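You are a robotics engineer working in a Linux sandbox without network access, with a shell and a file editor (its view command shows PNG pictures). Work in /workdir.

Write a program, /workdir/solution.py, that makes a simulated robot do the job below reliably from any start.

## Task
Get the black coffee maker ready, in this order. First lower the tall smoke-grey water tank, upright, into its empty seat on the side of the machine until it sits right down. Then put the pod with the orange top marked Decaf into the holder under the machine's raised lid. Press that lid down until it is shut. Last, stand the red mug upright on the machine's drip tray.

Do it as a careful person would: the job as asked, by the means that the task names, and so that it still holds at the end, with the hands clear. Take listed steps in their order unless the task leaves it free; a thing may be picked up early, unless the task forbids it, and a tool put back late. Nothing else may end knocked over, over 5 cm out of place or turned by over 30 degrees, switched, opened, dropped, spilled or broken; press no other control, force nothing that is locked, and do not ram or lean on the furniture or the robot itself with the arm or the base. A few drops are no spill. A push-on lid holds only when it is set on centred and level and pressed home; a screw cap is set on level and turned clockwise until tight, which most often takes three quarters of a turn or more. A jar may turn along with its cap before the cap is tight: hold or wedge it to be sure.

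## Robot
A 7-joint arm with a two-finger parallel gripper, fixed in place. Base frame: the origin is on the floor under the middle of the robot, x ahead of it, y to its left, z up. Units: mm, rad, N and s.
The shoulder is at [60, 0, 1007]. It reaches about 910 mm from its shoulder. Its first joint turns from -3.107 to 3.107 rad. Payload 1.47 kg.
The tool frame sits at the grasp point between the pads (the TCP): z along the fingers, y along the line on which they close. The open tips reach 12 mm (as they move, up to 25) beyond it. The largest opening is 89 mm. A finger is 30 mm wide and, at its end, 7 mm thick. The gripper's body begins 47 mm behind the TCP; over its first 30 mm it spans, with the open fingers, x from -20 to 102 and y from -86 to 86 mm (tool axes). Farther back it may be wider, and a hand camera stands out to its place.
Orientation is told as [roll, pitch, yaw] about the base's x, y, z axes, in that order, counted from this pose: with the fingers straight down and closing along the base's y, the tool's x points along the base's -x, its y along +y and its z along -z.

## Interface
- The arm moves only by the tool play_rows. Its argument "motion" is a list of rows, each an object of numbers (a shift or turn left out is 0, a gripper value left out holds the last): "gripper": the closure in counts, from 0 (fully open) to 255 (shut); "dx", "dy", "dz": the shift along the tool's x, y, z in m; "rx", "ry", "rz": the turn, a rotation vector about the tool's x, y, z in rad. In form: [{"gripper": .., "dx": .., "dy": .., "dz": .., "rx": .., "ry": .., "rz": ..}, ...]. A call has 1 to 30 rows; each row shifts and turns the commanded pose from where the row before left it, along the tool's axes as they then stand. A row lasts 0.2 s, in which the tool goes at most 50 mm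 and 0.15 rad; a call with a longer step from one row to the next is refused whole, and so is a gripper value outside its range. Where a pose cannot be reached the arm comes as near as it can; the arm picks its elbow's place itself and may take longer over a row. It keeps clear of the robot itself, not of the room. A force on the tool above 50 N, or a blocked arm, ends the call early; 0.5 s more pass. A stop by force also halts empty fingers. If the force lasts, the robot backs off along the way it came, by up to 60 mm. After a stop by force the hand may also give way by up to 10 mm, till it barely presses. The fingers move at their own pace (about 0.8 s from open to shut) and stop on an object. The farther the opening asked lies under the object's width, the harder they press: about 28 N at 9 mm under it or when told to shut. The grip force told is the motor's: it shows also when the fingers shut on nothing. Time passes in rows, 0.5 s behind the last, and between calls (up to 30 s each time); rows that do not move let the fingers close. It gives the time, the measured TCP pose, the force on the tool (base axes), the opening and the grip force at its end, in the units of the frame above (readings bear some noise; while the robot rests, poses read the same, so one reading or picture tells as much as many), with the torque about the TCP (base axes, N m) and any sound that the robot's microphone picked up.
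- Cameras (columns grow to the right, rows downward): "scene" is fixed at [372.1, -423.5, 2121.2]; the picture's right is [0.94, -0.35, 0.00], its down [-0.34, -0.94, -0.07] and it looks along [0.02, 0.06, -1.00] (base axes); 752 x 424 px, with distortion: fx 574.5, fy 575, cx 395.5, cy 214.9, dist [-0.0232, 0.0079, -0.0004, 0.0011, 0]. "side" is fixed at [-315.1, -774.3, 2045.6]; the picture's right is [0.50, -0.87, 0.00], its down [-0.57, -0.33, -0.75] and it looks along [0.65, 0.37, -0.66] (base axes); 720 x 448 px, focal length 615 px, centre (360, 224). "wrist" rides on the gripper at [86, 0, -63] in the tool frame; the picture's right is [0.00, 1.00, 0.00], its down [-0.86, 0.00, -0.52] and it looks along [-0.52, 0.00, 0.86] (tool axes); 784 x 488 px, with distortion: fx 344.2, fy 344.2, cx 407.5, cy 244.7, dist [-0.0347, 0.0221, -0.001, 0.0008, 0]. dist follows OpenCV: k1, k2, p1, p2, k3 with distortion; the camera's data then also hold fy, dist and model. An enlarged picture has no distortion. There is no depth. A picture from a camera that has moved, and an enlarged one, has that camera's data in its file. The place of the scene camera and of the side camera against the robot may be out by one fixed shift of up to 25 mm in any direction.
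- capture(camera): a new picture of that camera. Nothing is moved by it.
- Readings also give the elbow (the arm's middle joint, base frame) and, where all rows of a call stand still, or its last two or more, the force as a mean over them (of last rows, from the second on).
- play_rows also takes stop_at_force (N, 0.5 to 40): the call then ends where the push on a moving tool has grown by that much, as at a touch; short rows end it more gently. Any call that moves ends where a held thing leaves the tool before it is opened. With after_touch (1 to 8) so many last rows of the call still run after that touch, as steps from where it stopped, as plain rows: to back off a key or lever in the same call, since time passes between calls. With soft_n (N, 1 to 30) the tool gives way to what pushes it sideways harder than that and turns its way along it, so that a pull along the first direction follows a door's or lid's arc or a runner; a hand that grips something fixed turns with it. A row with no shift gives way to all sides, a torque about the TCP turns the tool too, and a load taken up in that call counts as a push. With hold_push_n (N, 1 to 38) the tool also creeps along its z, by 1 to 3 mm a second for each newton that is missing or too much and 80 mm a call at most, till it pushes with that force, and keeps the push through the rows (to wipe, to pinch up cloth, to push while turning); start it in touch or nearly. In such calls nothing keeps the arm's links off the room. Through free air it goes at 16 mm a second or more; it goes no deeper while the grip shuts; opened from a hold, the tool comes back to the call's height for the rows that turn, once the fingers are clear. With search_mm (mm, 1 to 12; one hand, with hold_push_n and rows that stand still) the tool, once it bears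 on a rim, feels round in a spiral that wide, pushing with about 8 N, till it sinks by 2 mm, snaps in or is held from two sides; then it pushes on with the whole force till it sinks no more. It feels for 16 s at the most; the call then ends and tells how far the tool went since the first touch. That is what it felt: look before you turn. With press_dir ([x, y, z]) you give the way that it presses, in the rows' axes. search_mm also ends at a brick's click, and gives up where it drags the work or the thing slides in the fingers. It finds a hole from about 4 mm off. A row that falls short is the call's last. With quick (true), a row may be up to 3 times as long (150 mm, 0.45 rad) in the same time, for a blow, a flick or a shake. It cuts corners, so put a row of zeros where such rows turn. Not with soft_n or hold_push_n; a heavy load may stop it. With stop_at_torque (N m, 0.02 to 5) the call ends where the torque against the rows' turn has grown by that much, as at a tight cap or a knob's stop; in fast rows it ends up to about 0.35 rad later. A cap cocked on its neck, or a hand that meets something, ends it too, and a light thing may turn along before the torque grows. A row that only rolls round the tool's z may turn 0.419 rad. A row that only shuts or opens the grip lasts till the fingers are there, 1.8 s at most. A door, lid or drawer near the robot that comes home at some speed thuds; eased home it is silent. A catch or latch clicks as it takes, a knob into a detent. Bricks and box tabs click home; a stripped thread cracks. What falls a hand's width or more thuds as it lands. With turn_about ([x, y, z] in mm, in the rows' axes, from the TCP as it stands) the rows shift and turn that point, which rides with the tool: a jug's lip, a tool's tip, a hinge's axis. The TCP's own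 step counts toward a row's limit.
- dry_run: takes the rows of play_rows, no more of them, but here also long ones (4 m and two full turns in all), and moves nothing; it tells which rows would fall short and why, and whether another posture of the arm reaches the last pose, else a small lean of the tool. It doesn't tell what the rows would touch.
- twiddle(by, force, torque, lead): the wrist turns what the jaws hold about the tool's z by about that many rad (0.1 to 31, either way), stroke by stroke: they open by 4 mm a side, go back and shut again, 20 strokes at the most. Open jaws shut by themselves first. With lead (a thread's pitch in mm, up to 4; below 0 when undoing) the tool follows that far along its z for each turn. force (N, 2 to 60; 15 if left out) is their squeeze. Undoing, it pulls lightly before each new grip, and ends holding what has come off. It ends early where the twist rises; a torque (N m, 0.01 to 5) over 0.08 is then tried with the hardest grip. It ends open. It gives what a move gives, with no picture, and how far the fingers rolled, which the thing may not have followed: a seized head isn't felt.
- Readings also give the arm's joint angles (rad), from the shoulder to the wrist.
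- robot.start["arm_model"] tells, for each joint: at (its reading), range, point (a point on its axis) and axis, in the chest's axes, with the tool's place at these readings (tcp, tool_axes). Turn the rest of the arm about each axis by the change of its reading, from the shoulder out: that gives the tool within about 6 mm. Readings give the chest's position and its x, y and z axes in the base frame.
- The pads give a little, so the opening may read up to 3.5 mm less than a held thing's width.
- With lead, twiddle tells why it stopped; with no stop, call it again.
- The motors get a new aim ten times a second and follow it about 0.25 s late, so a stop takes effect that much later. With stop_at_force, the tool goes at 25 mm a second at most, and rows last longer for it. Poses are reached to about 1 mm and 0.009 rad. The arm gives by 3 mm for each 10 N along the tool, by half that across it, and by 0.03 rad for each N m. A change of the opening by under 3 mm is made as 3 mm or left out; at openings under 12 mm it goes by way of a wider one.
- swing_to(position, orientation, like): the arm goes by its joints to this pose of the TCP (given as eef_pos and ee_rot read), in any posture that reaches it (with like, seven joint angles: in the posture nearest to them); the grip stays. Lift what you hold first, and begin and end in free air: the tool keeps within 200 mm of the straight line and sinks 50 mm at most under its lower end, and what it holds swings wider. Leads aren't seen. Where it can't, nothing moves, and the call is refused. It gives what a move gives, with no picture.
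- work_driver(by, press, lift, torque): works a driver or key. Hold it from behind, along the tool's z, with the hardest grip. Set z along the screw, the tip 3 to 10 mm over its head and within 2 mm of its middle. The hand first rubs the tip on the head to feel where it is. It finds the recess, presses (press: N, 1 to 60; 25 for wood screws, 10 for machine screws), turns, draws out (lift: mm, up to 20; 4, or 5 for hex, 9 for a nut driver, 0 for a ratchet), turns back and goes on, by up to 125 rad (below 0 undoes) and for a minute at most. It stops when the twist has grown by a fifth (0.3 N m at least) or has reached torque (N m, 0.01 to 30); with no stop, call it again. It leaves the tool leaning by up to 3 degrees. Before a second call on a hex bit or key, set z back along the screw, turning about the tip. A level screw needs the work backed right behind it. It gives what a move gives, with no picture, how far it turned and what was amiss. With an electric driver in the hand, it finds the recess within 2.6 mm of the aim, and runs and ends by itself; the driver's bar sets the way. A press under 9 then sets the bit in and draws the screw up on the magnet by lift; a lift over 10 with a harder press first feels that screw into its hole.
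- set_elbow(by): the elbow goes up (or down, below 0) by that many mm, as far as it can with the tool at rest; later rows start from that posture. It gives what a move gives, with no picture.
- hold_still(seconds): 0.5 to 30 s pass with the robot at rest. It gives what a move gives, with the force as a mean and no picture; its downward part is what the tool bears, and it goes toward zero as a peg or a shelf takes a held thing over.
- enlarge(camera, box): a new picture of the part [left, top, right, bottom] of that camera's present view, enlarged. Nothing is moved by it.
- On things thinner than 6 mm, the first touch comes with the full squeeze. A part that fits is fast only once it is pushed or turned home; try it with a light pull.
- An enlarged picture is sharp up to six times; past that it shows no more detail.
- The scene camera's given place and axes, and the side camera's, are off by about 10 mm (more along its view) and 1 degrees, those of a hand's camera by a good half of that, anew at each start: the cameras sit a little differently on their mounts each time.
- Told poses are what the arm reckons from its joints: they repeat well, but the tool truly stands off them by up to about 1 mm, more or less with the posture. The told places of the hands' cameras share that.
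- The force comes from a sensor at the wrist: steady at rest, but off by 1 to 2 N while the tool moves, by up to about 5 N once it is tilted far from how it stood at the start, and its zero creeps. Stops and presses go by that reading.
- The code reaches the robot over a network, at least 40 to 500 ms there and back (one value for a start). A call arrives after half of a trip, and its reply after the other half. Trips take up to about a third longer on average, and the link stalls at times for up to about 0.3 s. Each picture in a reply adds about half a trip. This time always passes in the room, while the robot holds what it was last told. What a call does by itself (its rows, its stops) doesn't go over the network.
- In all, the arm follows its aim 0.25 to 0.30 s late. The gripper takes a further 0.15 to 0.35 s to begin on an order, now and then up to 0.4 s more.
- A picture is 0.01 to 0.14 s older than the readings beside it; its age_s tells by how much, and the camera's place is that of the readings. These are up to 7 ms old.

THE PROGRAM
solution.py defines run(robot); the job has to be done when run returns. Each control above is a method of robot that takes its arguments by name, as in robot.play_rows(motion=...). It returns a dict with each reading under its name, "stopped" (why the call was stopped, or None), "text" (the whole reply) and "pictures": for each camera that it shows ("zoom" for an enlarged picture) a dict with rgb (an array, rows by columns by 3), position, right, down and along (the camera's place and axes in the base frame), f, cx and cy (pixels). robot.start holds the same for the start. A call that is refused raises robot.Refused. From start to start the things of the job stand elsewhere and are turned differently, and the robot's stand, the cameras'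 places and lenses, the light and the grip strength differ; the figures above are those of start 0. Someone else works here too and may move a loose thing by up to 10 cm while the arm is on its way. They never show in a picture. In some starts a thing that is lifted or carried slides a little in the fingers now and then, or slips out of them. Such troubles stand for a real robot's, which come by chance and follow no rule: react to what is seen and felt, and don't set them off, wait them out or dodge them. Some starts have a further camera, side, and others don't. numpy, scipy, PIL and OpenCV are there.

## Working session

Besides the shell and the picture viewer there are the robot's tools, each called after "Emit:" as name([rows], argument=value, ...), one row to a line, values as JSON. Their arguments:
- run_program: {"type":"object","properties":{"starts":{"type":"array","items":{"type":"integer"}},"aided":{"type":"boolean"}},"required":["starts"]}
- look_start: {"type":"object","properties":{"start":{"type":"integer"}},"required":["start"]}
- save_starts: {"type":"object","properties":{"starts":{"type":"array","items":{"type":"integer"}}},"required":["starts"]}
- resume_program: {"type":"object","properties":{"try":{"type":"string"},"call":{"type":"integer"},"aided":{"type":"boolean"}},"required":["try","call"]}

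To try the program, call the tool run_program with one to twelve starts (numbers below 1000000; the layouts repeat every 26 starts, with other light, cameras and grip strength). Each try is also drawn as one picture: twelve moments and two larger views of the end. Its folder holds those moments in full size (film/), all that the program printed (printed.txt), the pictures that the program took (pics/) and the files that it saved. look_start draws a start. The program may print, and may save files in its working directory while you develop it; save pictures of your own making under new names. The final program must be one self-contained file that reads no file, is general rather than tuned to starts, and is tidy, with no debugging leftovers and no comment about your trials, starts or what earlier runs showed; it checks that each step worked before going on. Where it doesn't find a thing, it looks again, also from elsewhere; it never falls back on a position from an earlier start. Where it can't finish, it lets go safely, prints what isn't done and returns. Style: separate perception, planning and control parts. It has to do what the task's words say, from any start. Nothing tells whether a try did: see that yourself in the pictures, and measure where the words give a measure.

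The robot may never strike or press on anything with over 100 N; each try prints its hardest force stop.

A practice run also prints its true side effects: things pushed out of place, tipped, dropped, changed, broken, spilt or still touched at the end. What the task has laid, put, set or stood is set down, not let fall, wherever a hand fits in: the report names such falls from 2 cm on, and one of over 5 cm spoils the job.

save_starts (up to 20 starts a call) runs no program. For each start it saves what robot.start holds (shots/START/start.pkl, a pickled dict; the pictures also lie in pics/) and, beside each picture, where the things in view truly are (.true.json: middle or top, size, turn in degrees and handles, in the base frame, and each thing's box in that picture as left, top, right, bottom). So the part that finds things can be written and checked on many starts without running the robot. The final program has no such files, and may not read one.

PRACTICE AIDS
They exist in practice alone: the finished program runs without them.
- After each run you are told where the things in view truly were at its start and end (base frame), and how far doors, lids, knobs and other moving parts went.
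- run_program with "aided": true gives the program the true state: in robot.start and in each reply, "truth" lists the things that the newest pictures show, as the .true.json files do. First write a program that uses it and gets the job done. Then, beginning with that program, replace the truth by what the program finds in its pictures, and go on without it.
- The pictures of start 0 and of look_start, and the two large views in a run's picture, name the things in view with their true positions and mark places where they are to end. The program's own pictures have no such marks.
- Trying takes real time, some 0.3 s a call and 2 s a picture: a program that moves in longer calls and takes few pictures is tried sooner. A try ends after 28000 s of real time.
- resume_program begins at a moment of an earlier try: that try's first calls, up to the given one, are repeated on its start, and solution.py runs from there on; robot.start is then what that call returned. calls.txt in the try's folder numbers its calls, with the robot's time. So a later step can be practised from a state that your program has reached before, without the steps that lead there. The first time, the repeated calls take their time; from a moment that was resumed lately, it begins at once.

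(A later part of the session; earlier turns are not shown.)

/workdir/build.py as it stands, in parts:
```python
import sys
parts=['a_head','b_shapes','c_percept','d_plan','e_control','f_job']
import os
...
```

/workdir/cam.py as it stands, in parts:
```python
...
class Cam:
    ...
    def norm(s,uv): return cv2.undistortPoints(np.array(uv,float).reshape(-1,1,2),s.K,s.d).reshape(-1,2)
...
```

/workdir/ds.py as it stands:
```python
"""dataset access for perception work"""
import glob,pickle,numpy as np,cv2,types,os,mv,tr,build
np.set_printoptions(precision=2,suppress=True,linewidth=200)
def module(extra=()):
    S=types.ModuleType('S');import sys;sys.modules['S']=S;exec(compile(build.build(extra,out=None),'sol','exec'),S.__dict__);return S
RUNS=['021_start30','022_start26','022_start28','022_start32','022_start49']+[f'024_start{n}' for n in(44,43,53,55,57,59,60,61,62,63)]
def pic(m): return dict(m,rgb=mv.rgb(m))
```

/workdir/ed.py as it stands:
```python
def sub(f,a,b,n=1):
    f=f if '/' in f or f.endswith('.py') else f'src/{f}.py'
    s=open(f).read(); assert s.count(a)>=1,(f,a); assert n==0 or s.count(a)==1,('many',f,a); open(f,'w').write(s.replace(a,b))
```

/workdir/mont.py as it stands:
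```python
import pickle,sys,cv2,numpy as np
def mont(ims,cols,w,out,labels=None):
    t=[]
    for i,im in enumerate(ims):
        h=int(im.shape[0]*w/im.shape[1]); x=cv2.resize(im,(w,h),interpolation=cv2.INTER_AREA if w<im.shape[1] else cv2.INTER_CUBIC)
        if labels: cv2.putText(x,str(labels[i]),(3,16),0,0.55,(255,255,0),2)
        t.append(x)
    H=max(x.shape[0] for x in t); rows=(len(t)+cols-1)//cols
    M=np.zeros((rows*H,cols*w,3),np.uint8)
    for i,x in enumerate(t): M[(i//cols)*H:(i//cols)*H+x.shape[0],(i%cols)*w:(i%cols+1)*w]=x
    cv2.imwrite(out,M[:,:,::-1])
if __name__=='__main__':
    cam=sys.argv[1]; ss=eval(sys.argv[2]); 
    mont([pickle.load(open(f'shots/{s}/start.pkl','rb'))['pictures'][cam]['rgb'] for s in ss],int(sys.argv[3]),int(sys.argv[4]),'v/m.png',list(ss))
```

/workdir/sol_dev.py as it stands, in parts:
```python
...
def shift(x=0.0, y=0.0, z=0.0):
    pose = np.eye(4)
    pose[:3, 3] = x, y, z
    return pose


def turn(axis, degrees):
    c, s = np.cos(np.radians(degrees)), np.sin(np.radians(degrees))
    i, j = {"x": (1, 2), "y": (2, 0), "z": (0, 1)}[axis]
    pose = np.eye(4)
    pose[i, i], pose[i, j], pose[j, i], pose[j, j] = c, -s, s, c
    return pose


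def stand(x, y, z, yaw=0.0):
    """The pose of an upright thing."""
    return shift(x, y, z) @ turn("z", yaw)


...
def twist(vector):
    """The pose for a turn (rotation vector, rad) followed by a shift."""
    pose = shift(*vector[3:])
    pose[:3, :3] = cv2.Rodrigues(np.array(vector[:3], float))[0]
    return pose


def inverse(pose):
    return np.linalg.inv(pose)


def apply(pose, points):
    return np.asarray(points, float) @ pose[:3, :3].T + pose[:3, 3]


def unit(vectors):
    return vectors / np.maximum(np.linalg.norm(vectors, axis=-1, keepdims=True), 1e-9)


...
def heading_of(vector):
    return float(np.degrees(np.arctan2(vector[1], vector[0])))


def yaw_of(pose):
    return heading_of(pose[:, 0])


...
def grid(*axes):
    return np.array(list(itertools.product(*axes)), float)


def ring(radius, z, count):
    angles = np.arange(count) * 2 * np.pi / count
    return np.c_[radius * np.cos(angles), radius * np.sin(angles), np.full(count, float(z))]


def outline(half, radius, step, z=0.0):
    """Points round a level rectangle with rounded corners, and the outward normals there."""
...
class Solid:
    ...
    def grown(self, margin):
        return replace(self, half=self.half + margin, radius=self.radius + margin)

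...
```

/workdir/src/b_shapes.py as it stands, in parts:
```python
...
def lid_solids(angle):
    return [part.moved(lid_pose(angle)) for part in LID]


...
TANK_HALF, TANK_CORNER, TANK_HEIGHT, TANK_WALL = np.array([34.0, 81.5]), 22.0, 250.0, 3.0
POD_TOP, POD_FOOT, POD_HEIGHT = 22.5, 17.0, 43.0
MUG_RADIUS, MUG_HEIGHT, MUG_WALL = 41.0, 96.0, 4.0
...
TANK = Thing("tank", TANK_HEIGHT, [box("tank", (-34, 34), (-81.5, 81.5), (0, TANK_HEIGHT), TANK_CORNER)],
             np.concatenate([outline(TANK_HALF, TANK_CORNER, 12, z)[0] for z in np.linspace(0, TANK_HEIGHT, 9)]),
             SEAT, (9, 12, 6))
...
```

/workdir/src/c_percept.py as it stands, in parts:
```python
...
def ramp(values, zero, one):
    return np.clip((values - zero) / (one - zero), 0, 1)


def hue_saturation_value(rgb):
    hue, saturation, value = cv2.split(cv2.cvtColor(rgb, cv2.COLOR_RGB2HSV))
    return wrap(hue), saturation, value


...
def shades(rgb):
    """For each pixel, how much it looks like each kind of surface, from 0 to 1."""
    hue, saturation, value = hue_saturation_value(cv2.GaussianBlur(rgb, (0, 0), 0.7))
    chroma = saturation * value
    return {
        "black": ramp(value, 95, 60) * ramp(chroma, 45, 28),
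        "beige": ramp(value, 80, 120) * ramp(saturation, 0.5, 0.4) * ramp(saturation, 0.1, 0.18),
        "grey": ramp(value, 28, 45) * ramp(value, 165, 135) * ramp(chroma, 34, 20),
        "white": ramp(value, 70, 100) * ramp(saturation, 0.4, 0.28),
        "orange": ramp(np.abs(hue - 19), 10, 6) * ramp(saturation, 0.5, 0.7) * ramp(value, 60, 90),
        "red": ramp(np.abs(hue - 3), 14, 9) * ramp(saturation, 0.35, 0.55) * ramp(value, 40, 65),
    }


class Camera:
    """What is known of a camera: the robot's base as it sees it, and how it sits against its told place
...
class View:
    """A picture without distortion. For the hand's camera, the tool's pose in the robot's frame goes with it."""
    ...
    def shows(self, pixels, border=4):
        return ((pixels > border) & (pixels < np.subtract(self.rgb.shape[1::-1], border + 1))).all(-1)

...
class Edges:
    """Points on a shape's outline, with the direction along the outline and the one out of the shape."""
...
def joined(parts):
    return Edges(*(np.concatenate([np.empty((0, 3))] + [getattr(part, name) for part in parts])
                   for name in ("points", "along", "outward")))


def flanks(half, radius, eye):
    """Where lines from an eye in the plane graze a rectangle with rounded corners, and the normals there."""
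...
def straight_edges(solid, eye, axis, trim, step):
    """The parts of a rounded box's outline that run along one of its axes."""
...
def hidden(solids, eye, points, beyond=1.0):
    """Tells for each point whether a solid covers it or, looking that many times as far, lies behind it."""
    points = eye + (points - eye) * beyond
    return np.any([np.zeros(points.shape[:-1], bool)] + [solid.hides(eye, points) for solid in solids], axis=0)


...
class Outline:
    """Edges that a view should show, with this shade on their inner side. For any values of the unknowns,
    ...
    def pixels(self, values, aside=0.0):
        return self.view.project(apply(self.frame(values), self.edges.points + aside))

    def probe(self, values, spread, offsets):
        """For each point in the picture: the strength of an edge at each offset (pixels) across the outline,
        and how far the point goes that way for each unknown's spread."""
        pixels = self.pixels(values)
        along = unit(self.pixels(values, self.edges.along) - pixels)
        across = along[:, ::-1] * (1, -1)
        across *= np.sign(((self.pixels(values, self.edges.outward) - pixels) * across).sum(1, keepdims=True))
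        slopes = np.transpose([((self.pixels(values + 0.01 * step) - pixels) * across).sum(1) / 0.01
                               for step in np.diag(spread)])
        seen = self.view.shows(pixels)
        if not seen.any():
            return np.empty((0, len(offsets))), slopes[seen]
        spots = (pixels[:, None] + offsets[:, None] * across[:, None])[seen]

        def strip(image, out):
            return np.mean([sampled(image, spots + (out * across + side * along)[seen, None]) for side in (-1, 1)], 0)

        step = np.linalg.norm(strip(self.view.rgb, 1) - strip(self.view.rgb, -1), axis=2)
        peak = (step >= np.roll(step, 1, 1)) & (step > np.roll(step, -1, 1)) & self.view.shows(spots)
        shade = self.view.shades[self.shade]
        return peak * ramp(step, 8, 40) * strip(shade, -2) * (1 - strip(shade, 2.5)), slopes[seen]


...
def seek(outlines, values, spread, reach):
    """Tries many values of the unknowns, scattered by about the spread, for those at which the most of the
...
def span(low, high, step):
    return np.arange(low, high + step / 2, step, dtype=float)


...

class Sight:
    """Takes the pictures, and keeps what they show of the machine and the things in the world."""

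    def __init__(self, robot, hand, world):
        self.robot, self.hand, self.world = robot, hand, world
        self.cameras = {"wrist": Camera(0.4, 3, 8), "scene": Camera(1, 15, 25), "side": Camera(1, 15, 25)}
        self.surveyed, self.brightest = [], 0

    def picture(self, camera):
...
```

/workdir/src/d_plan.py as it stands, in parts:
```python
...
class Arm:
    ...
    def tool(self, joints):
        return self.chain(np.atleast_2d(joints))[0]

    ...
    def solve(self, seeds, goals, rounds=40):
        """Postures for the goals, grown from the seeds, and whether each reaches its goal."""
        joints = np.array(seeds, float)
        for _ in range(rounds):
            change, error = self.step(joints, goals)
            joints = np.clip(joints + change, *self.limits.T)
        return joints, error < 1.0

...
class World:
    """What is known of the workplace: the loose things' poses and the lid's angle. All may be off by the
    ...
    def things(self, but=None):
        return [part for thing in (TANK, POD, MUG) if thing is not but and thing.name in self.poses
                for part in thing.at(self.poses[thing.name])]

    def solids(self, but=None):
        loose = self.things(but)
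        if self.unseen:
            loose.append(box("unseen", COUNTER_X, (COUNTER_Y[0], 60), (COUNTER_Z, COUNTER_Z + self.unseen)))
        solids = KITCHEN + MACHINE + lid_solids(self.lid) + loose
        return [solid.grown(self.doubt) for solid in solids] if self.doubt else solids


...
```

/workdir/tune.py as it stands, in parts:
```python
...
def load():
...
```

View /workdir/v/m.png

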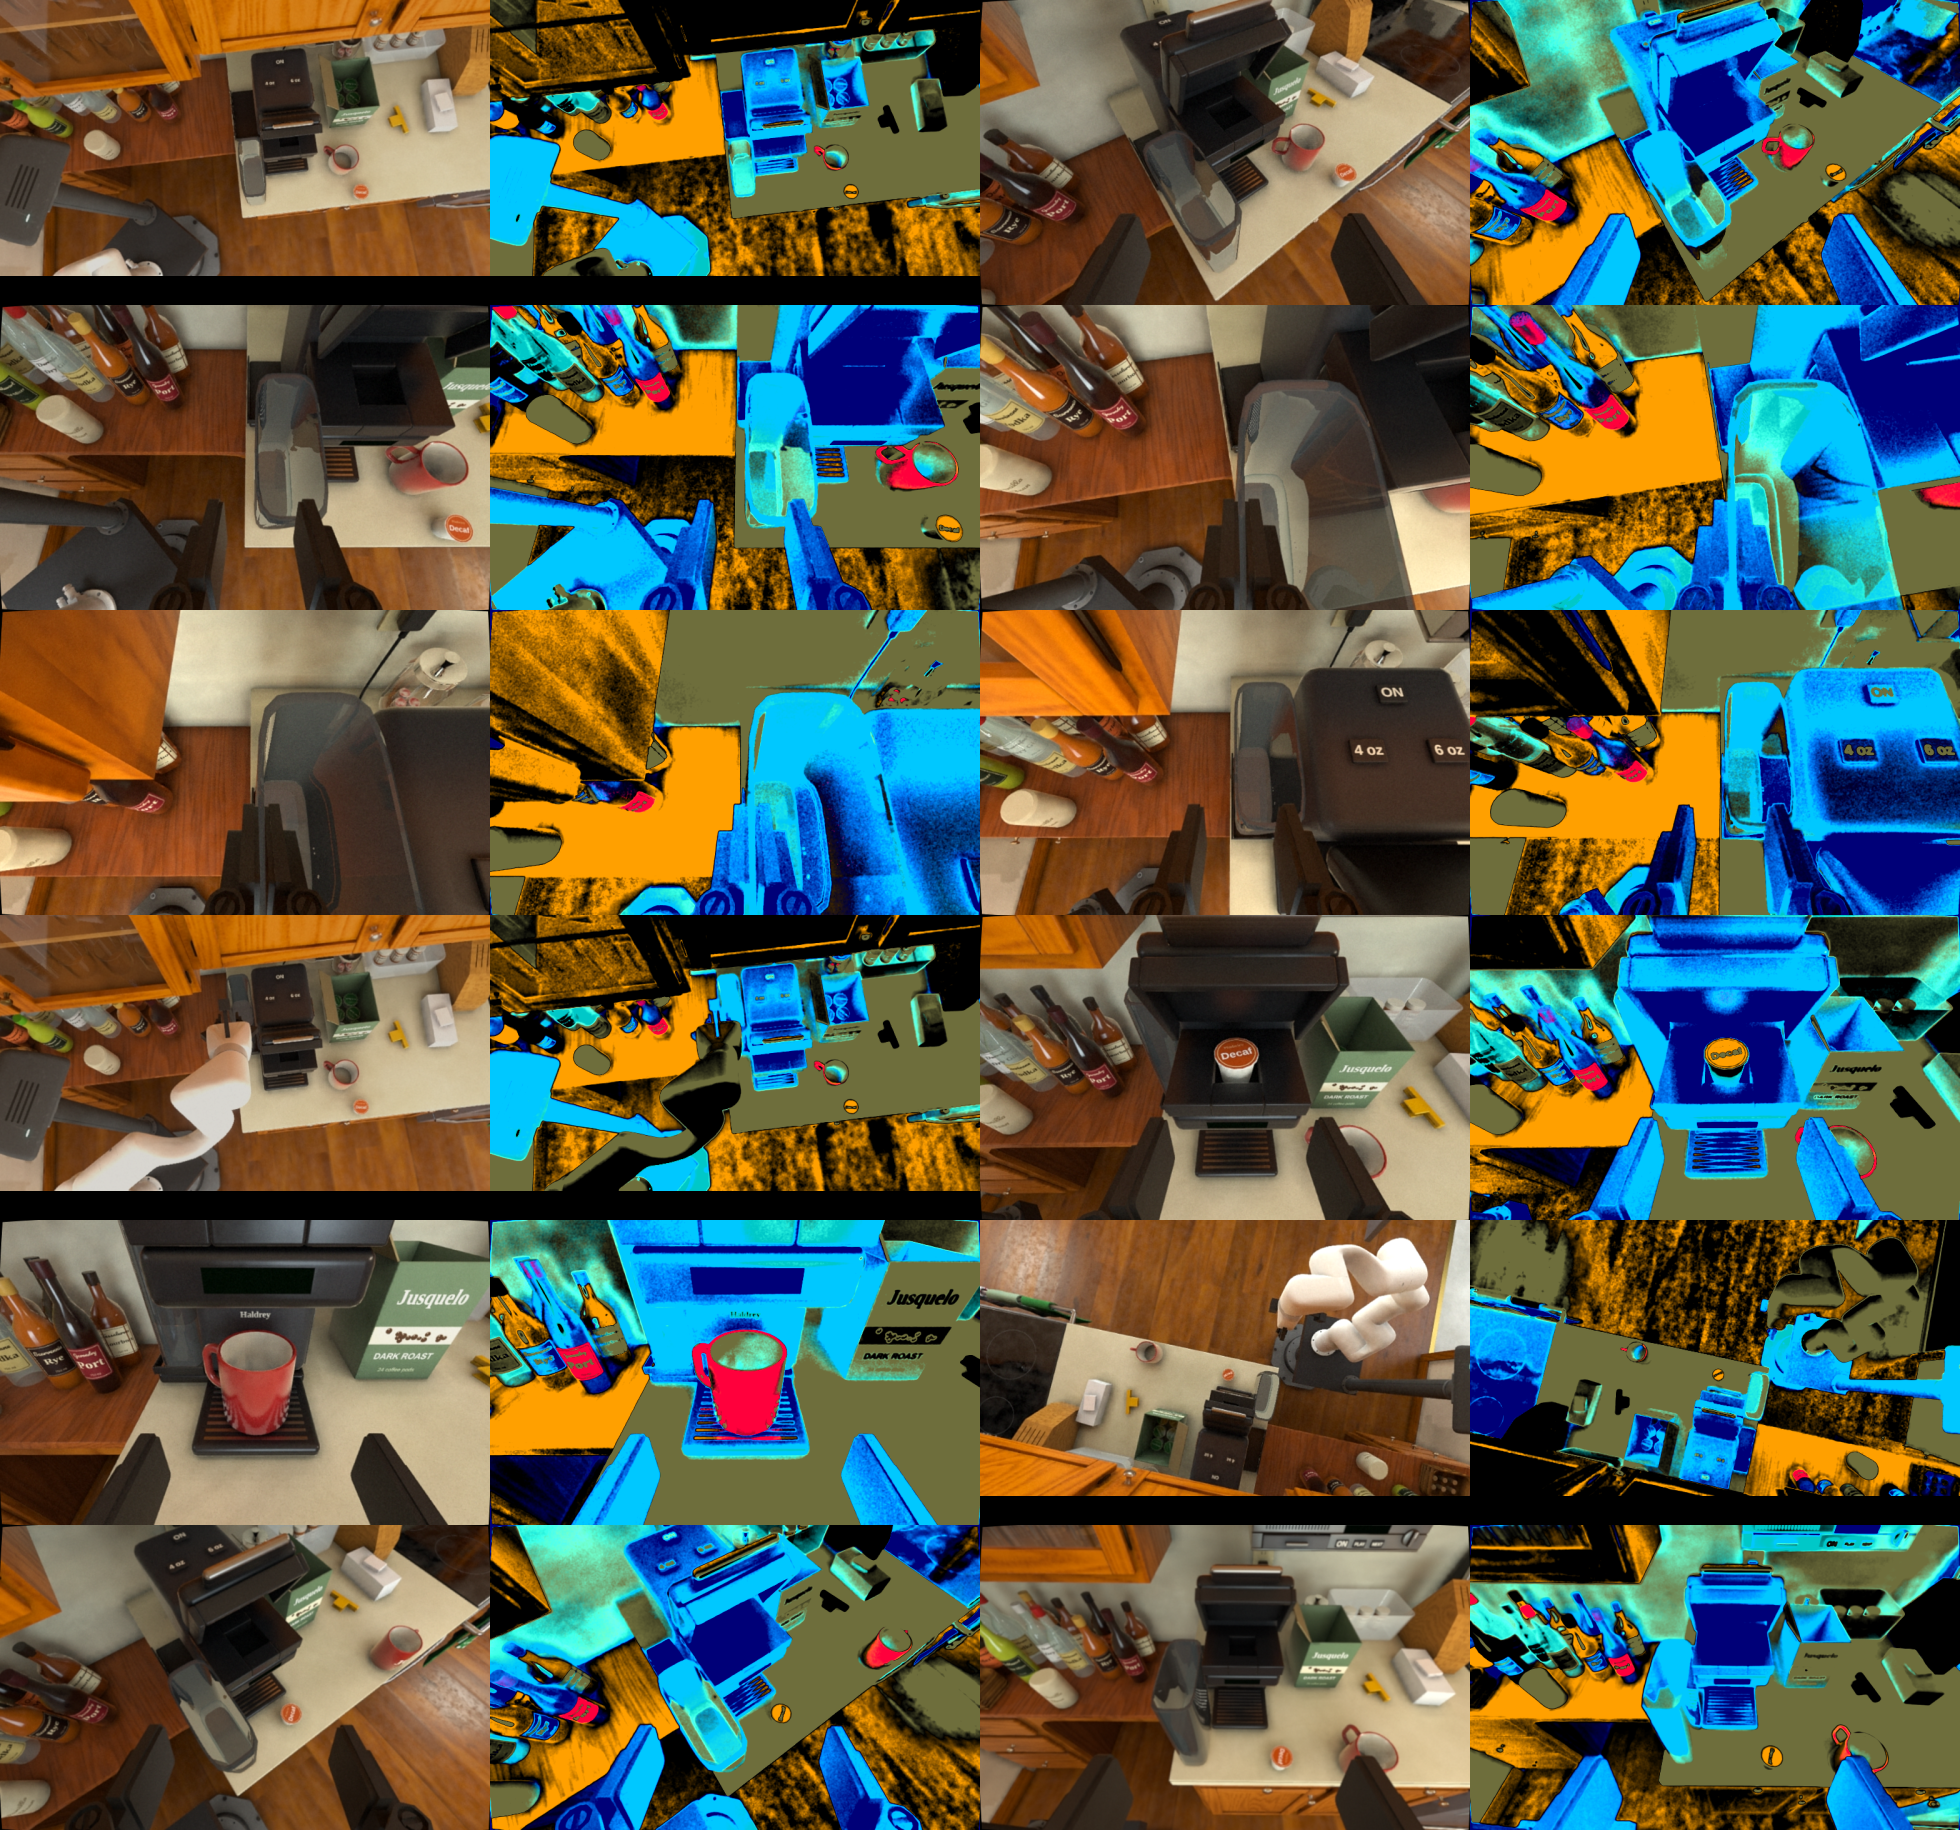

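```bash
cd /workdir && python3 - <<'E'
from ed import sub
sub('c_percept','''    hue, saturation, value = hue_saturation_value(cv2.GaussianBlur(rgb, (0, 0), 0.7))
''','''    rgb = cv2.GaussianBlur(rgb, (0, 0), 0.7)
    (red, green, blue), (hue, saturation, value) = cv2.split(rgb), hue_saturation_value(rgb)
''')
sub('c_percept','''        "white": ramp(value, 70, 100) * ramp(saturation, 0.4, 0.28),
''','')
sub('c_percept','ramp(np.abs(hue - 3), 14, 9) * ramp(saturation, 0.35, 0.55) * ramp(value, 40, 65)','ramp(red - green - 1.7 * np.abs(green - blue), 0, 35)')
sub('c_percept','(1 - strip(shade, 2.5))','(1 - 0.7 * strip(shade, 2.5))')
sub('c_percept','class Sight:','''def level_edges(half, radius, z, step):
    points, normals = outline(half, radius, step, z)
    return Edges(points, np.cross((0, 0, 1), normals), normals)


def tank_edges(eye, step):
    """The tank's outline: the far side of its rim, the near side of its foot and its two flanks."""
    rim, foot = (level_edges(TANK_HALF, TANK_CORNER, z, step) for z in (TANK_HEIGHT, 0))
    near = ((eye - rim.points) * rim.outward).sum(1) > 0
    return joined([rim[~near], foot[near][::2], straight_edges(TANK.solids[0], eye, 2, 8, 2 * step)])


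def pod_edges(eye, step):
    return level_edges((POD_LABEL, POD_LABEL), POD_LABEL, POD_HEIGHT, step)


def mug_edges(eye, step):
    """Where the red rim meets the white inside."""
    edges = level_edges((MUG_INSIDE, MUG_INSIDE), MUG_INSIDE, MUG_HEIGHT, step)
    return replace(edges, outward=-edges.outward)


@dataclass(frozen=True)
class Looks:
    """How a thing shows in pictures: its shade, probes and yaws to scan for it with, and its edges as seen
    from an eye."""
    shade: str
    probes: list
    yaws: np.ndarray
    edges: callable


POD_LABEL, MUG_INSIDE = 22.0, 37.0
LOOKS = {
    "tank": Looks("grey", [("grey", 1.0, grid((-25, 0, 25), span(-68, 68, 34), (z,))) for z in (15, 90, 165, 245)]
                  + [("grey", -2.0, outline(TANK_HALF + 10, TANK_CORNER + 10, 30, TANK_HEIGHT)[0])],
                  span(-90, 80, 10), tank_edges),
    "pod": Looks("orange", [("orange", 1.0, np.r_[ring(9, POD_HEIGHT, 8), ring(16, POD_HEIGHT, 14)]),
                            ("orange", -1.0, ring(29, POD_HEIGHT, 20))], np.zeros(1), pod_edges),
    "mug": Looks("red", [("red", 1.0, ring(MUG_RADIUS - 1.5, MUG_HEIGHT, 40)), ("red", -1.0, ring(29, MUG_HEIGHT, 20))],
                 np.zeros(1), mug_edges),
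}


def thing_outlines(thing, pose, views, others, values):
    """A thing's outlines in these views. The unknowns are its turn and shift off a pose, about its top."""
    looks, outlines = LOOKS[thing.name], []
    for view in views:
        def frame(values, camera=inverse(view.pose)):
            return camera @ nudged(thing, pose, values)

        eye = inverse(frame(values))[:3, 3]
        edges = looks.edges(eye, 4 * np.linalg.norm(eye - (0, 0, thing.height)) / view.matrix[0, 0])
        covered = hidden(others + view.fingers, view.eye, apply(nudged(thing, pose, values), edges.points))
        outlines.append(Outline(view, edges[~covered], looks.shade, frame))
    return outlines


def nudged(thing, pose, values):
    return pose @ shift(z=thing.height) @ twist(values) @ shift(z=-thing.height)


def fit_thing(thing, guess, views, others, degrees, mm):
    """A thing's pose, off the guess by about these turns and shifts in its own axes; the share of its outline
    that is then seen, and the number of points on that."""
    def outlines(values):
        return thing_outlines(thing, guess, views, others, values)

    spread = np.r_[np.radians(degrees), mm]
    top = apply(guess, (0, 0, thing.height))
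    reach = np.ceil(2.5 * max(mm) * max(view.matrix[0, 0] / np.linalg.norm(view.eye - top) for view in views))
    values = seek(outlines, np.zeros(6), spread, np.clip(reach, 8, 60))
    values = seek(outlines, values, spread / 4, np.clip(reach // 4, 4, 15))
    values, share, count = fit(outlines, values, 0, spread, (4, 3))
    return nudged(thing, guess, values), share, count


class Sight:''')
E
cat > p3.py <<'E'
"""fit_thing accuracy with true base and tuned hand-eye"""
import ds,mv,numpy as np,time,sys,pickle
S=ds.module();HE=pickle.load(open('tune.pkl','rb'))[1];rng=np.random.default_rng(0)
name=sys.argv[1];tags=sys.argv[2].split(',');th=dict(tank=S.TANK,pod=S.POD,mug=S.MUG)[name];R=[]
for run in ds.RUNS:
    M=mv.load(run);cam=S.Camera(1,1,1);cam.base=M[0]['true'];cam.error=HE[run]
    for i,m in enumerate(M):
        if m['cam']!='wrist' or m['tag'] not in tags: continue
        T=m['T'];P=T[name];tool=m['true']@m['tool'];d=np.linalg.norm(S.apply(P,(0,0,th.height))-tool[:3,3])
        if T[name+'_tilt']>2 or P[2,3]<900 or (m['tag']!='look_at' and (d>(190 if m['tag']!='in_hand' else 80) or name!='tank' and min(('pod','mug'),key=lambda n:np.linalg.norm(T[n][:3,3]-tool[:3,3]))!=name)): continue
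        v=S.View(ds.pic(m),cam,m['tool'],m['w']);w=S.World({k:T[k] for k in('tank','pod','mug')},T['lid'])
        others=[s.grown(-1) if min(s.half)>1.5 and s.radius>1 else s for s in S.MACHINE]+S.lid_solids(w.lid)+w.things(th)
        g=P@S.stand(*rng.normal(0,5,2),0,rng.normal(0,4)*(name=='tank'))
        Q,share,n=S.fit_thing(th,g,[v],others,(0,0,5*(name=='tank')),(8,8,0));D=S.inverse(P)@Q
        h=S.turn('z',-S.heading_of(P[:3,3]-v.eye))[:3,:3]@(Q-P)[:3,3] if name!='tank' else D[:3,3]
        R.append((*h[:2],S.yaw_of(D),share,n,d))
        if np.hypot(*h[:2])>float(sys.argv[3]) or share<.4: print(run,i,m['tag'],np.round(R[-1],2))
R=np.array(R);print(len(R),'median',np.median(R,0),'mad',np.median(np.abs(R-np.median(R,0)),0)*1.5,'share pct',np.percentile(R[:,3],[2,10,50]))
E
export OMP_NUM_THREADS=1; (python3 p3.py pod check_place,set_down 2.5;python3 p3.py mug check_place,set_down 2.5) > /tmp/a.txt & python3 p3.py tank check_place,set_down 3.5; wait; cat /tmp/a.txt
```

```text
022_start26 9 check_place [-4.38  0.2  -1.04  0.3  64.   34.1 ]
024_start44 15 set_down [  0.3  -18.54   0.19   0.45  77.   142.31]
024_start43 6 check_place [  9.92  12.27   6.61   0.33  56.   142.02]
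024_start43 8 check_place [  2.79  -7.97   1.05   0.59 132.    49.37]
024_start53 16 set_down [  4.49  -0.23  -4.56   0.62 106.   142.76]
024_start57 8 check_place [ 0.43 -7.18  0.98  0.62 71.   49.39]
024_start59 7 check_place [ 0.44 -7.55  0.29  0.59 87.   87.79]
024_start62 6 check_place [  0.09  16.9    0.08   0.48  87.   142.52]
024_start63 8 check_place [  2.25  -7.18   0.47   0.69 162.    50.62]
024_start63 16 set_down [  4.81   0.02  -5.83   0.55 102.   141.87]
93 median [  0.22  -0.18   0.21   0.67 127.    87.54] mad [ 0.62  0.52  0.67  0.09 36.   80.1 ] share pct [0.42 0.55 0.67]
022_start26 18 check_place [-0.39  3.36  0.    0.88 60.   96.11]
022_start26 19 check_place [ 2.27  1.41  0.    0.63 63.   29.37]
022_start26 20 check_place [ 1.96  1.59  0.    0.59 66.   13.96]
022_start32 35 check_place [-1.12 -2.69  0.    0.91 58.   96.87]
022_start49 19 check_place [ 3.29  0.    0.    0.64 59.   27.83]
022_start49 20 check_place [ 3.19  0.23  0.    0.59 61.   13.96]
022_start49 42 set_down [  6.41   3.67  -0.     0.     0.   184.86]
024_start43 21 check_place [ 1.59  2.07  0.    0.75 51.   89.39]
024_start43 27 set_down [  0.58  -2.96  -0.     1.    52.   149.89]
024_start43 31 check_place [ 0.75  2.39 -0.    0.66 61.   29.09]
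024_start43 32 check_place [ 1.38  2.38 -0.    0.57 59.   13.5 ]
024_start53 20 check_place [ 2.26 -1.34 -0.    0.63 58.   29.5 ]
024_start55 27 check_place [ 2.24 -1.16  0.    0.61 59.   29.27]
024_start57 20 check_place [ 3.22  0.31  0.    0.63 58.   28.83]
024_start57 21 check_place [ 3.17  0.43  0.    0.55 57.   14.49]
024_start60 21 check_place [ 2.29 -1.44 -0.    0.62 64.   14.18]
024_start61 20 check_place [ 2.58 -0.35 -0.    0.64 56.   28.98]
024_start61 21 check_place [ 2.52  0.04 -0.    0.58 58.   13.58]
024_start62 20 check_place [ 2.52  0.11 -0.    0.64 54.   29.26]
024_start62 21 check_place [ 2.71 -1.16 -0.    0.62 60.   13.97]
80 median [ 1.22  0.14  0.    0.89 56.5  96.71] mad [ 1.19  1.15  0.    0.16  6.75 94.13] share pct [0.56 0.59 0.89]
022_start26 29 check_place [ -2.04   1.62  -0.     1.   104.   151.67]
022_start26 31 check_place [ -1.33   2.75  -0.     0.68 120.    82.58]
103 median [ -0.12  -0.07  -0.     0.98 119.    99.48] mad [ 0.63  0.54  0.    0.03 34.5  50.57] share pct [0.76 0.88 0.98]
```

```bash
cd /workdir && cat > ov.py <<'E'
"""overlay of a thing's edges at its true pose: ov.py name "[(run,i)..]" cols w"""
import ds,mv,numpy as np,sys,pickle,cv2
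from mont import mont
S=ds.module();HE=pickle.load(open('tune.pkl','rb'))[1];name=sys.argv[1];th=dict(tank=S.TANK,pod=S.POD,mug=S.MUG)[name];ims=[];W=int(sys.argv[4]);L=eval(sys.argv[2])
for run,i in L:
    M=mv.load('*_start%d'%run if isinstance(run,int) and 0 else [r for r in ds.RUNS if r.endswith('start%d'%run)][0]);run=[r for r in ds.RUNS if r.endswith('start%d'%run)][0];cam=S.Camera(1,1,1);cam.base=M[0]['true'];cam.error=HE[run];m=M[i];v=S.View(ds.pic(m),cam,m['tool'],m['w']);P=m['T'][name]
    px=S.thing_outlines(th,P,[v],[],np.zeros(6))[0].pixels(np.zeros(6));px=px[v.shows(px)];c=(px.min(0)+px.max(0))/2;r=np.ptp(px,axis=0).max()/2*1.15+8;k=W/2/r
    A=np.array([[k,0,W/2-k*c[0]],[0,k,W/2-k*c[1]]]);im=cv2.warpAffine((255*(v.rgb.clip(0,255)/255)**(.6 if name=='tank' else 1)).astype(np.uint8),A,(W,W),flags=cv2.INTER_CUBIC)
    for p in px: cv2.circle(im,tuple(np.round((A@[*p,1])*16).astype(int).tolist()),16,(0,255,0),-1,cv2.LINE_AA,4)
    ims.append(im)
mont(ims,int(sys.argv[3]),W,'v/m.png',L)
E
OMP_NUM_THREADS=1 python3 ov.py tank "[(26,9),(44,15),(43,6),(43,8),(53,16),(57,8),(59,7),(62,6),(55,2)]" 3 650; cp v/m.png v/a.png;  OMP_NUM_THREADS=1 python3 ov.py pod "[(26,18),(26,19),(49,19),(43,27),(57,20),(32,35)]" 6 330
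```

```text
(no output)
```

View /workdir/v/a.png

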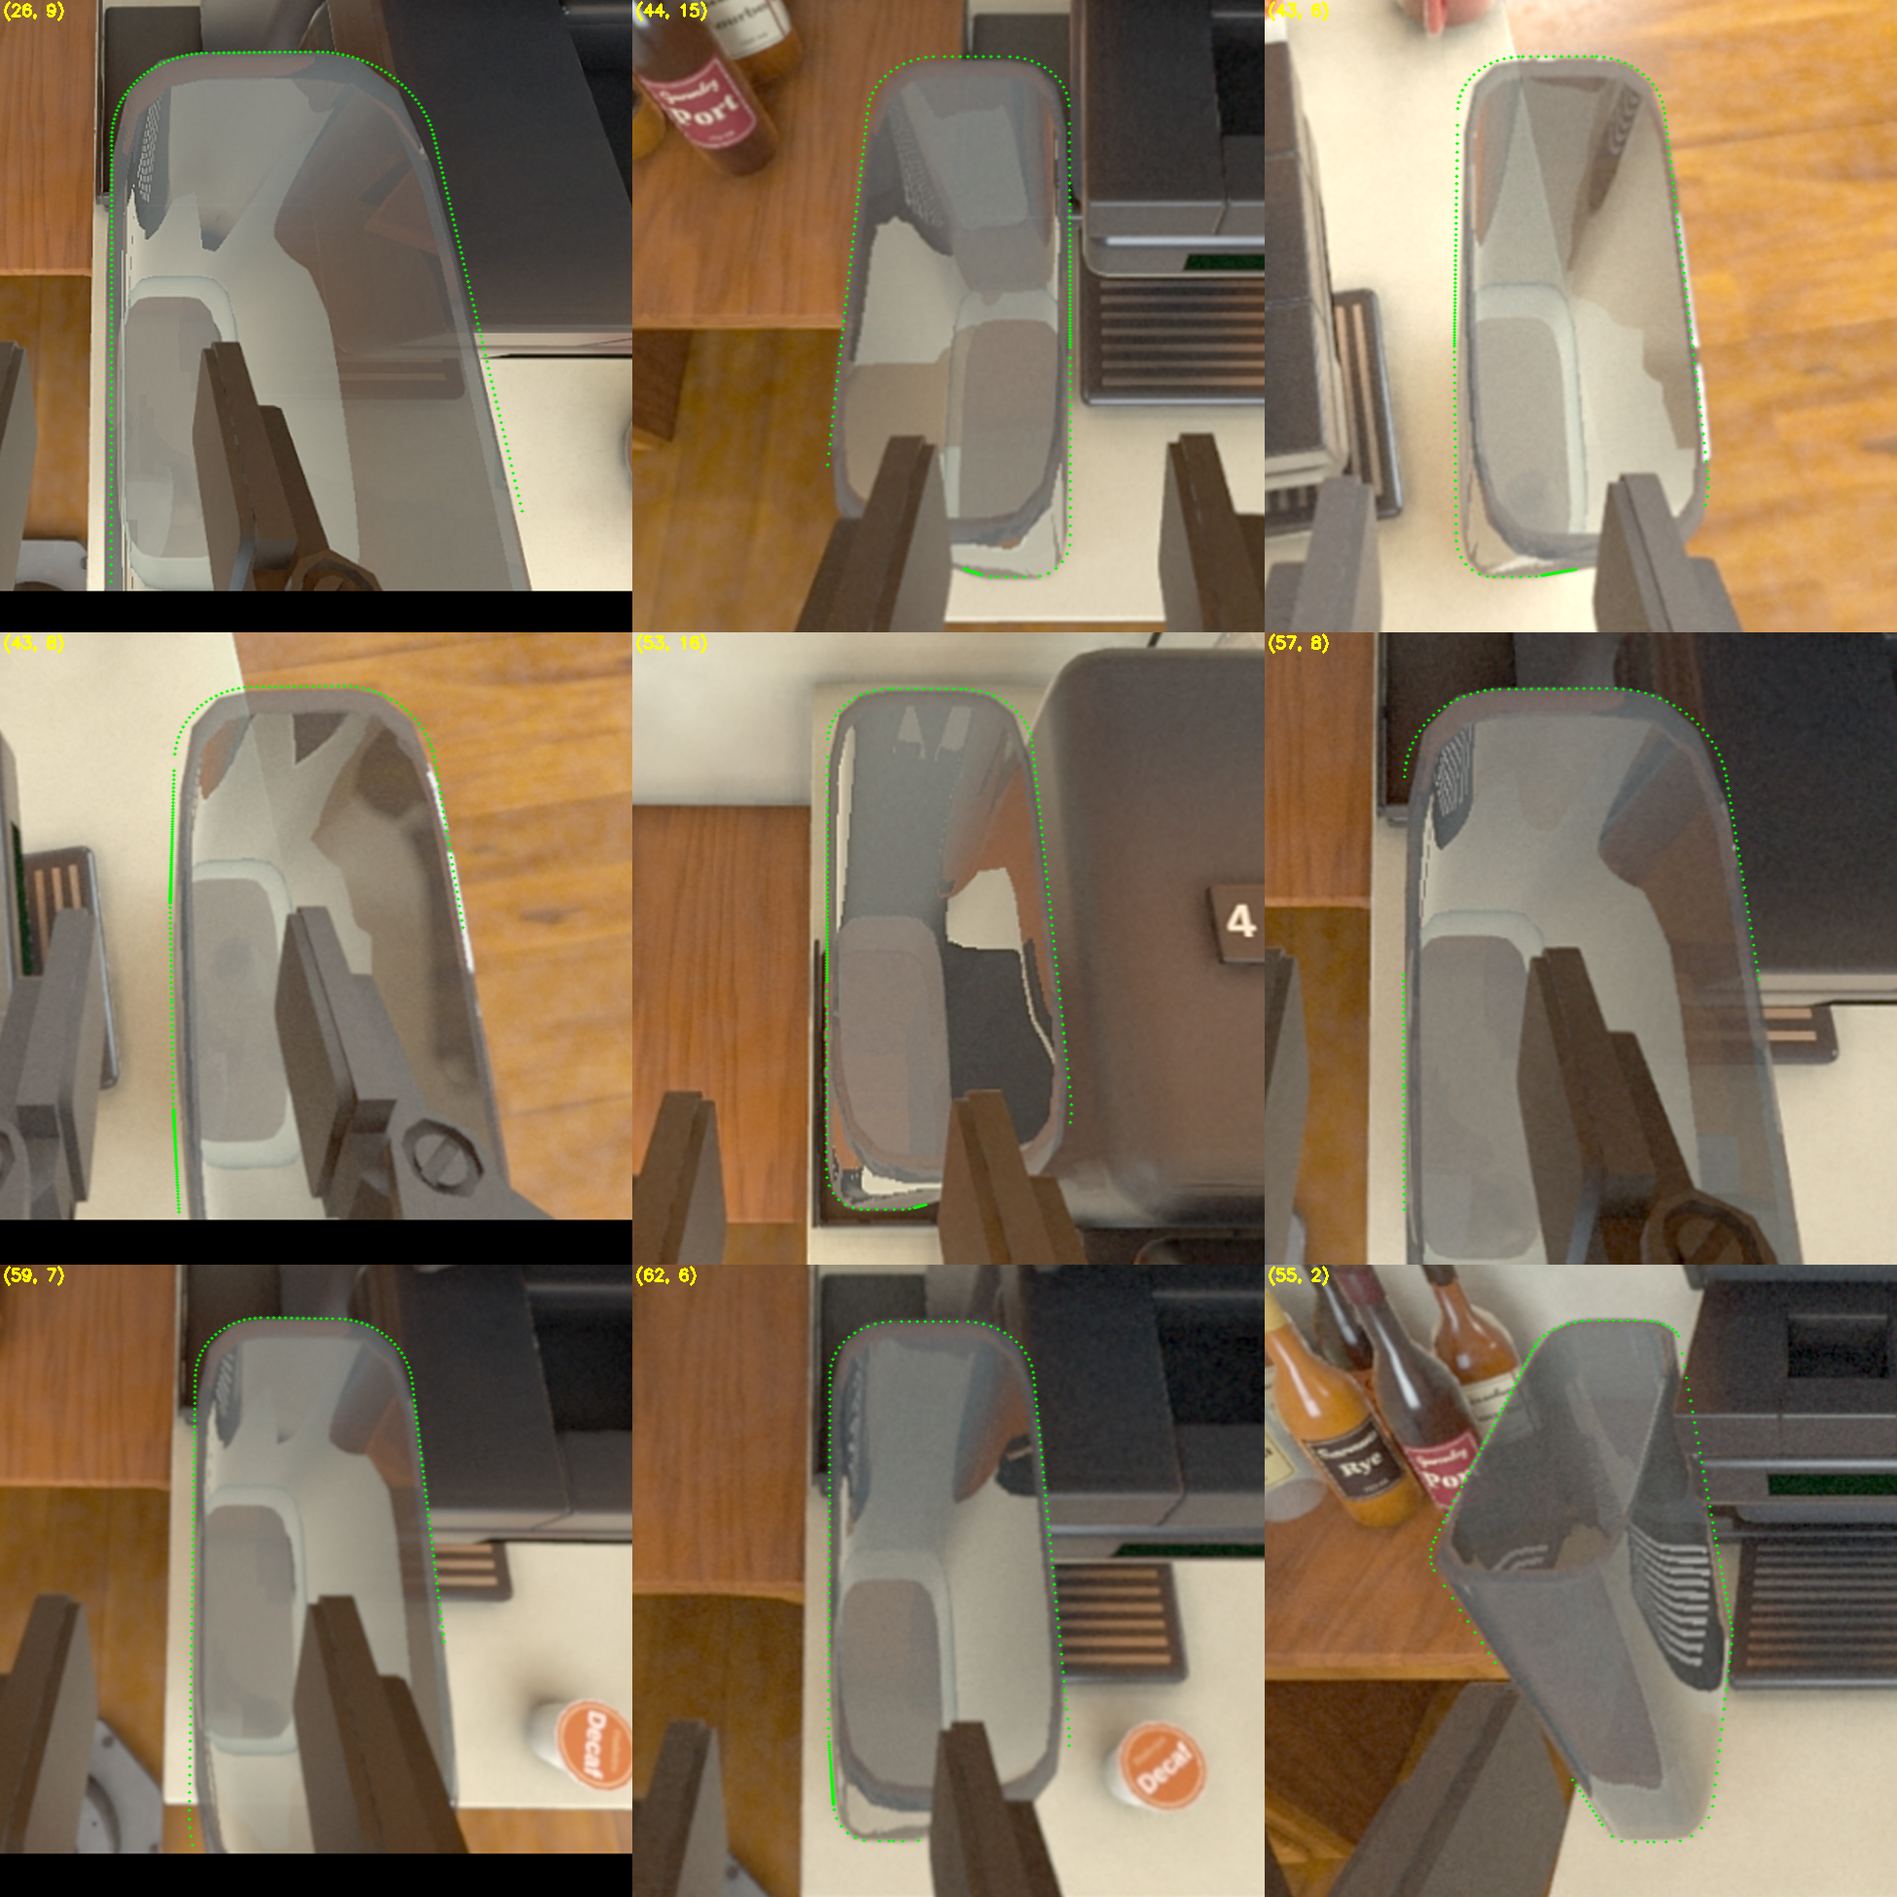

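View /workdir/v/m.png

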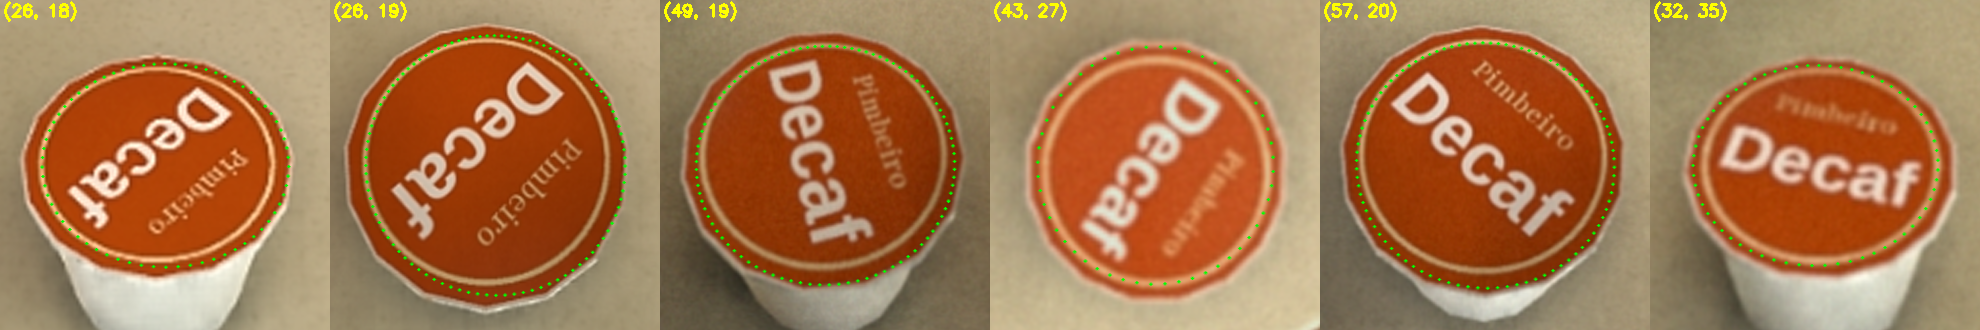

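```bash
cd /workdir && cat > t_things.py <<'E'
import ds,mv,numpy as np,pickle
S=ds.module();HE=pickle.load(open('tune.pkl','rb'))[1]
def views(name,dmax,tags=('check_place',)):
    th=dict(tank=S.TANK,pod=S.POD,mug=S.MUG)[name];out=[]
    for run in ds.RUNS:
        M=mv.load(run);cam=S.Camera(1,1,1);cam.base=M[0]['true'];cam.error=HE[run]
        for i,m in enumerate(M):
            T=m['T'];P=T[name];tool=m['true']@m['tool']
            if m['cam']=='wrist' and m['tag'] in tags and T[name+'_tilt']<1 and np.linalg.norm(S.apply(P,(0,0,th.height))-tool[:3,3])<dmax:
                v=S.View(ds.pic(m),cam,m['tool'],m['w']);v.shades={k:x for k,x in v.shades.items() if k==S.LOOKS[name].shade};out.append((v,P))
    return out
def sup(a,b,n,z,N=120,sign=1):
    t=np.arange(2000)*2*np.pi/2000;c,s=np.cos(t),np.sin(t);r=(np.abs(c/a)**n+np.abs(s/b)**n)**(-1/n);p=np.c_[r*c,r*s,0*t+z];L=np.r_[0,np.cumsum(np.linalg.norm(np.diff(p,axis=0),axis=1))];k=np.searchsorted(L,np.arange(N)*L[-1]/N)
    al=S.unit(np.roll(p,-1,0)-np.roll(p,1,0))[k];return S.Edges(p[k],al,sign*np.cross(al,(0,0,1)))
def run(V,make,x0,sp,shade,pose_sp):
    x=np.array(x0,float);poses=[np.zeros(6) for _ in V];sp=np.array(sp,float)
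    for reach in (8,5,3,3):
        H=np.diag(1/sp**2);g=-(x-x0)/sp**2;sh=[]
        for k,(v,P) in enumerate(V):
            cam=S.inverse(v.pose)@P;E=make(x);keep=~S.hidden(v.fingers,v.eye,S.apply(P,E.points));fr=lambda val:cam@S.twist(val)
            poses[k],share,n=S.fit(lambda val:[S.Outline(v,E[keep],shade,fr)],poses[k],0,pose_sp,(reach,));sh.append(share)
            o=S.Outline(v,E[keep],shade,fr);off=S.span(-reach,reach,.5);st,sl=o.probe(poses[k],pose_sp,off);px=o.pixels(poses[k]);seen=v.shows(px)
            al=S.unit(o.pixels(poses[k],o.edges.along)-px);ac=al[:,::-1]*(1,-1);ac*=np.sign(((o.pixels(poses[k],o.edges.outward)-px)*ac).sum(1))[:,None]
            J=np.array([((S.Outline(v,make(x+d*.02)[keep],shade,fr).pixels(poses[k])-px)*ac).sum(1)[seen]/.02 for d in np.eye(len(x))]).T
            pu=st*np.exp(-.5*(off/(reach/2.5))**2);f=pu.sum(1);w=f/(f+.2)/10;t=pu@off/np.maximum(f,1e-9)
            A=sl.T*w@sl+np.eye(6);Bm=sl.T*w@J;H+=J.T*w@J-Bm.T@np.linalg.solve(A,Bm);g+=J.T*w@t-Bm.T@np.linalg.solve(A,sl.T*w@t-poses[k]/pose_sp.clip(1e-6))
        x=x+np.linalg.solve(H,g);print(x,np.mean(sh).round(2))
    print(' pose mean',np.mean(poses,0)[3:],'sd',np.std(poses,0)[3:]);return x
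ps=np.r_[0,0,.01,1,1,.5]
V=views('pod',110);print('pod',len(V));run(V,lambda x:sup(x[0],x[0],2,x[1],60),[24,43],[1,2],'orange',ps)
V=views('mug',160);print('mug',len(V));run(V,lambda x:sup(x[0],x[0],2,x[1],100,-1),[37,96],[1,2],'red',ps)
V=views('tank',150);print('tank',len(V));run(V,lambda x:S.joined([sup(x[0],x[1],x[2],x[3]),sup(x[4],x[5],x[2],x[3],sign=-1)]),[34,81.5,5.5,250,31,74],[1,1,1,2,1,2],'grey',ps)
E
OMP_NUM_THREADS=1 python3 t_things.py
```

```text
pod 48
[23.38 43.95] 0.98
[23.46 43.81] 0.99
[23.48 43.77] 0.99
[23.48 43.77] 0.99
 pose mean [ 0.25 -0.1  -0.01] sd [0.69 0.44 0.18]
mug 109
[37.08 95.68] 0.92
[37.01 95.74] 0.92
[36.96 95.79] 0.92
[36.96 95.8 ] 0.92
 pose mean [-0.05  0.16 -0.  ] sd [0.5  0.71 0.36]
tank 76
[ 33.82  81.45   4.62 249.72  31.    74.37] 0.57
[ 33.95  81.66   4.62 249.43  31.01  74.5 ] 0.69
[ 34.02  81.66   4.61 249.44  30.99  74.51] 0.7
[ 34.04  81.68   4.6  249.42  30.98  74.52] 0.7
 pose mean [0.12 0.1  0.03] sd [0.75 0.38 0.29]
```

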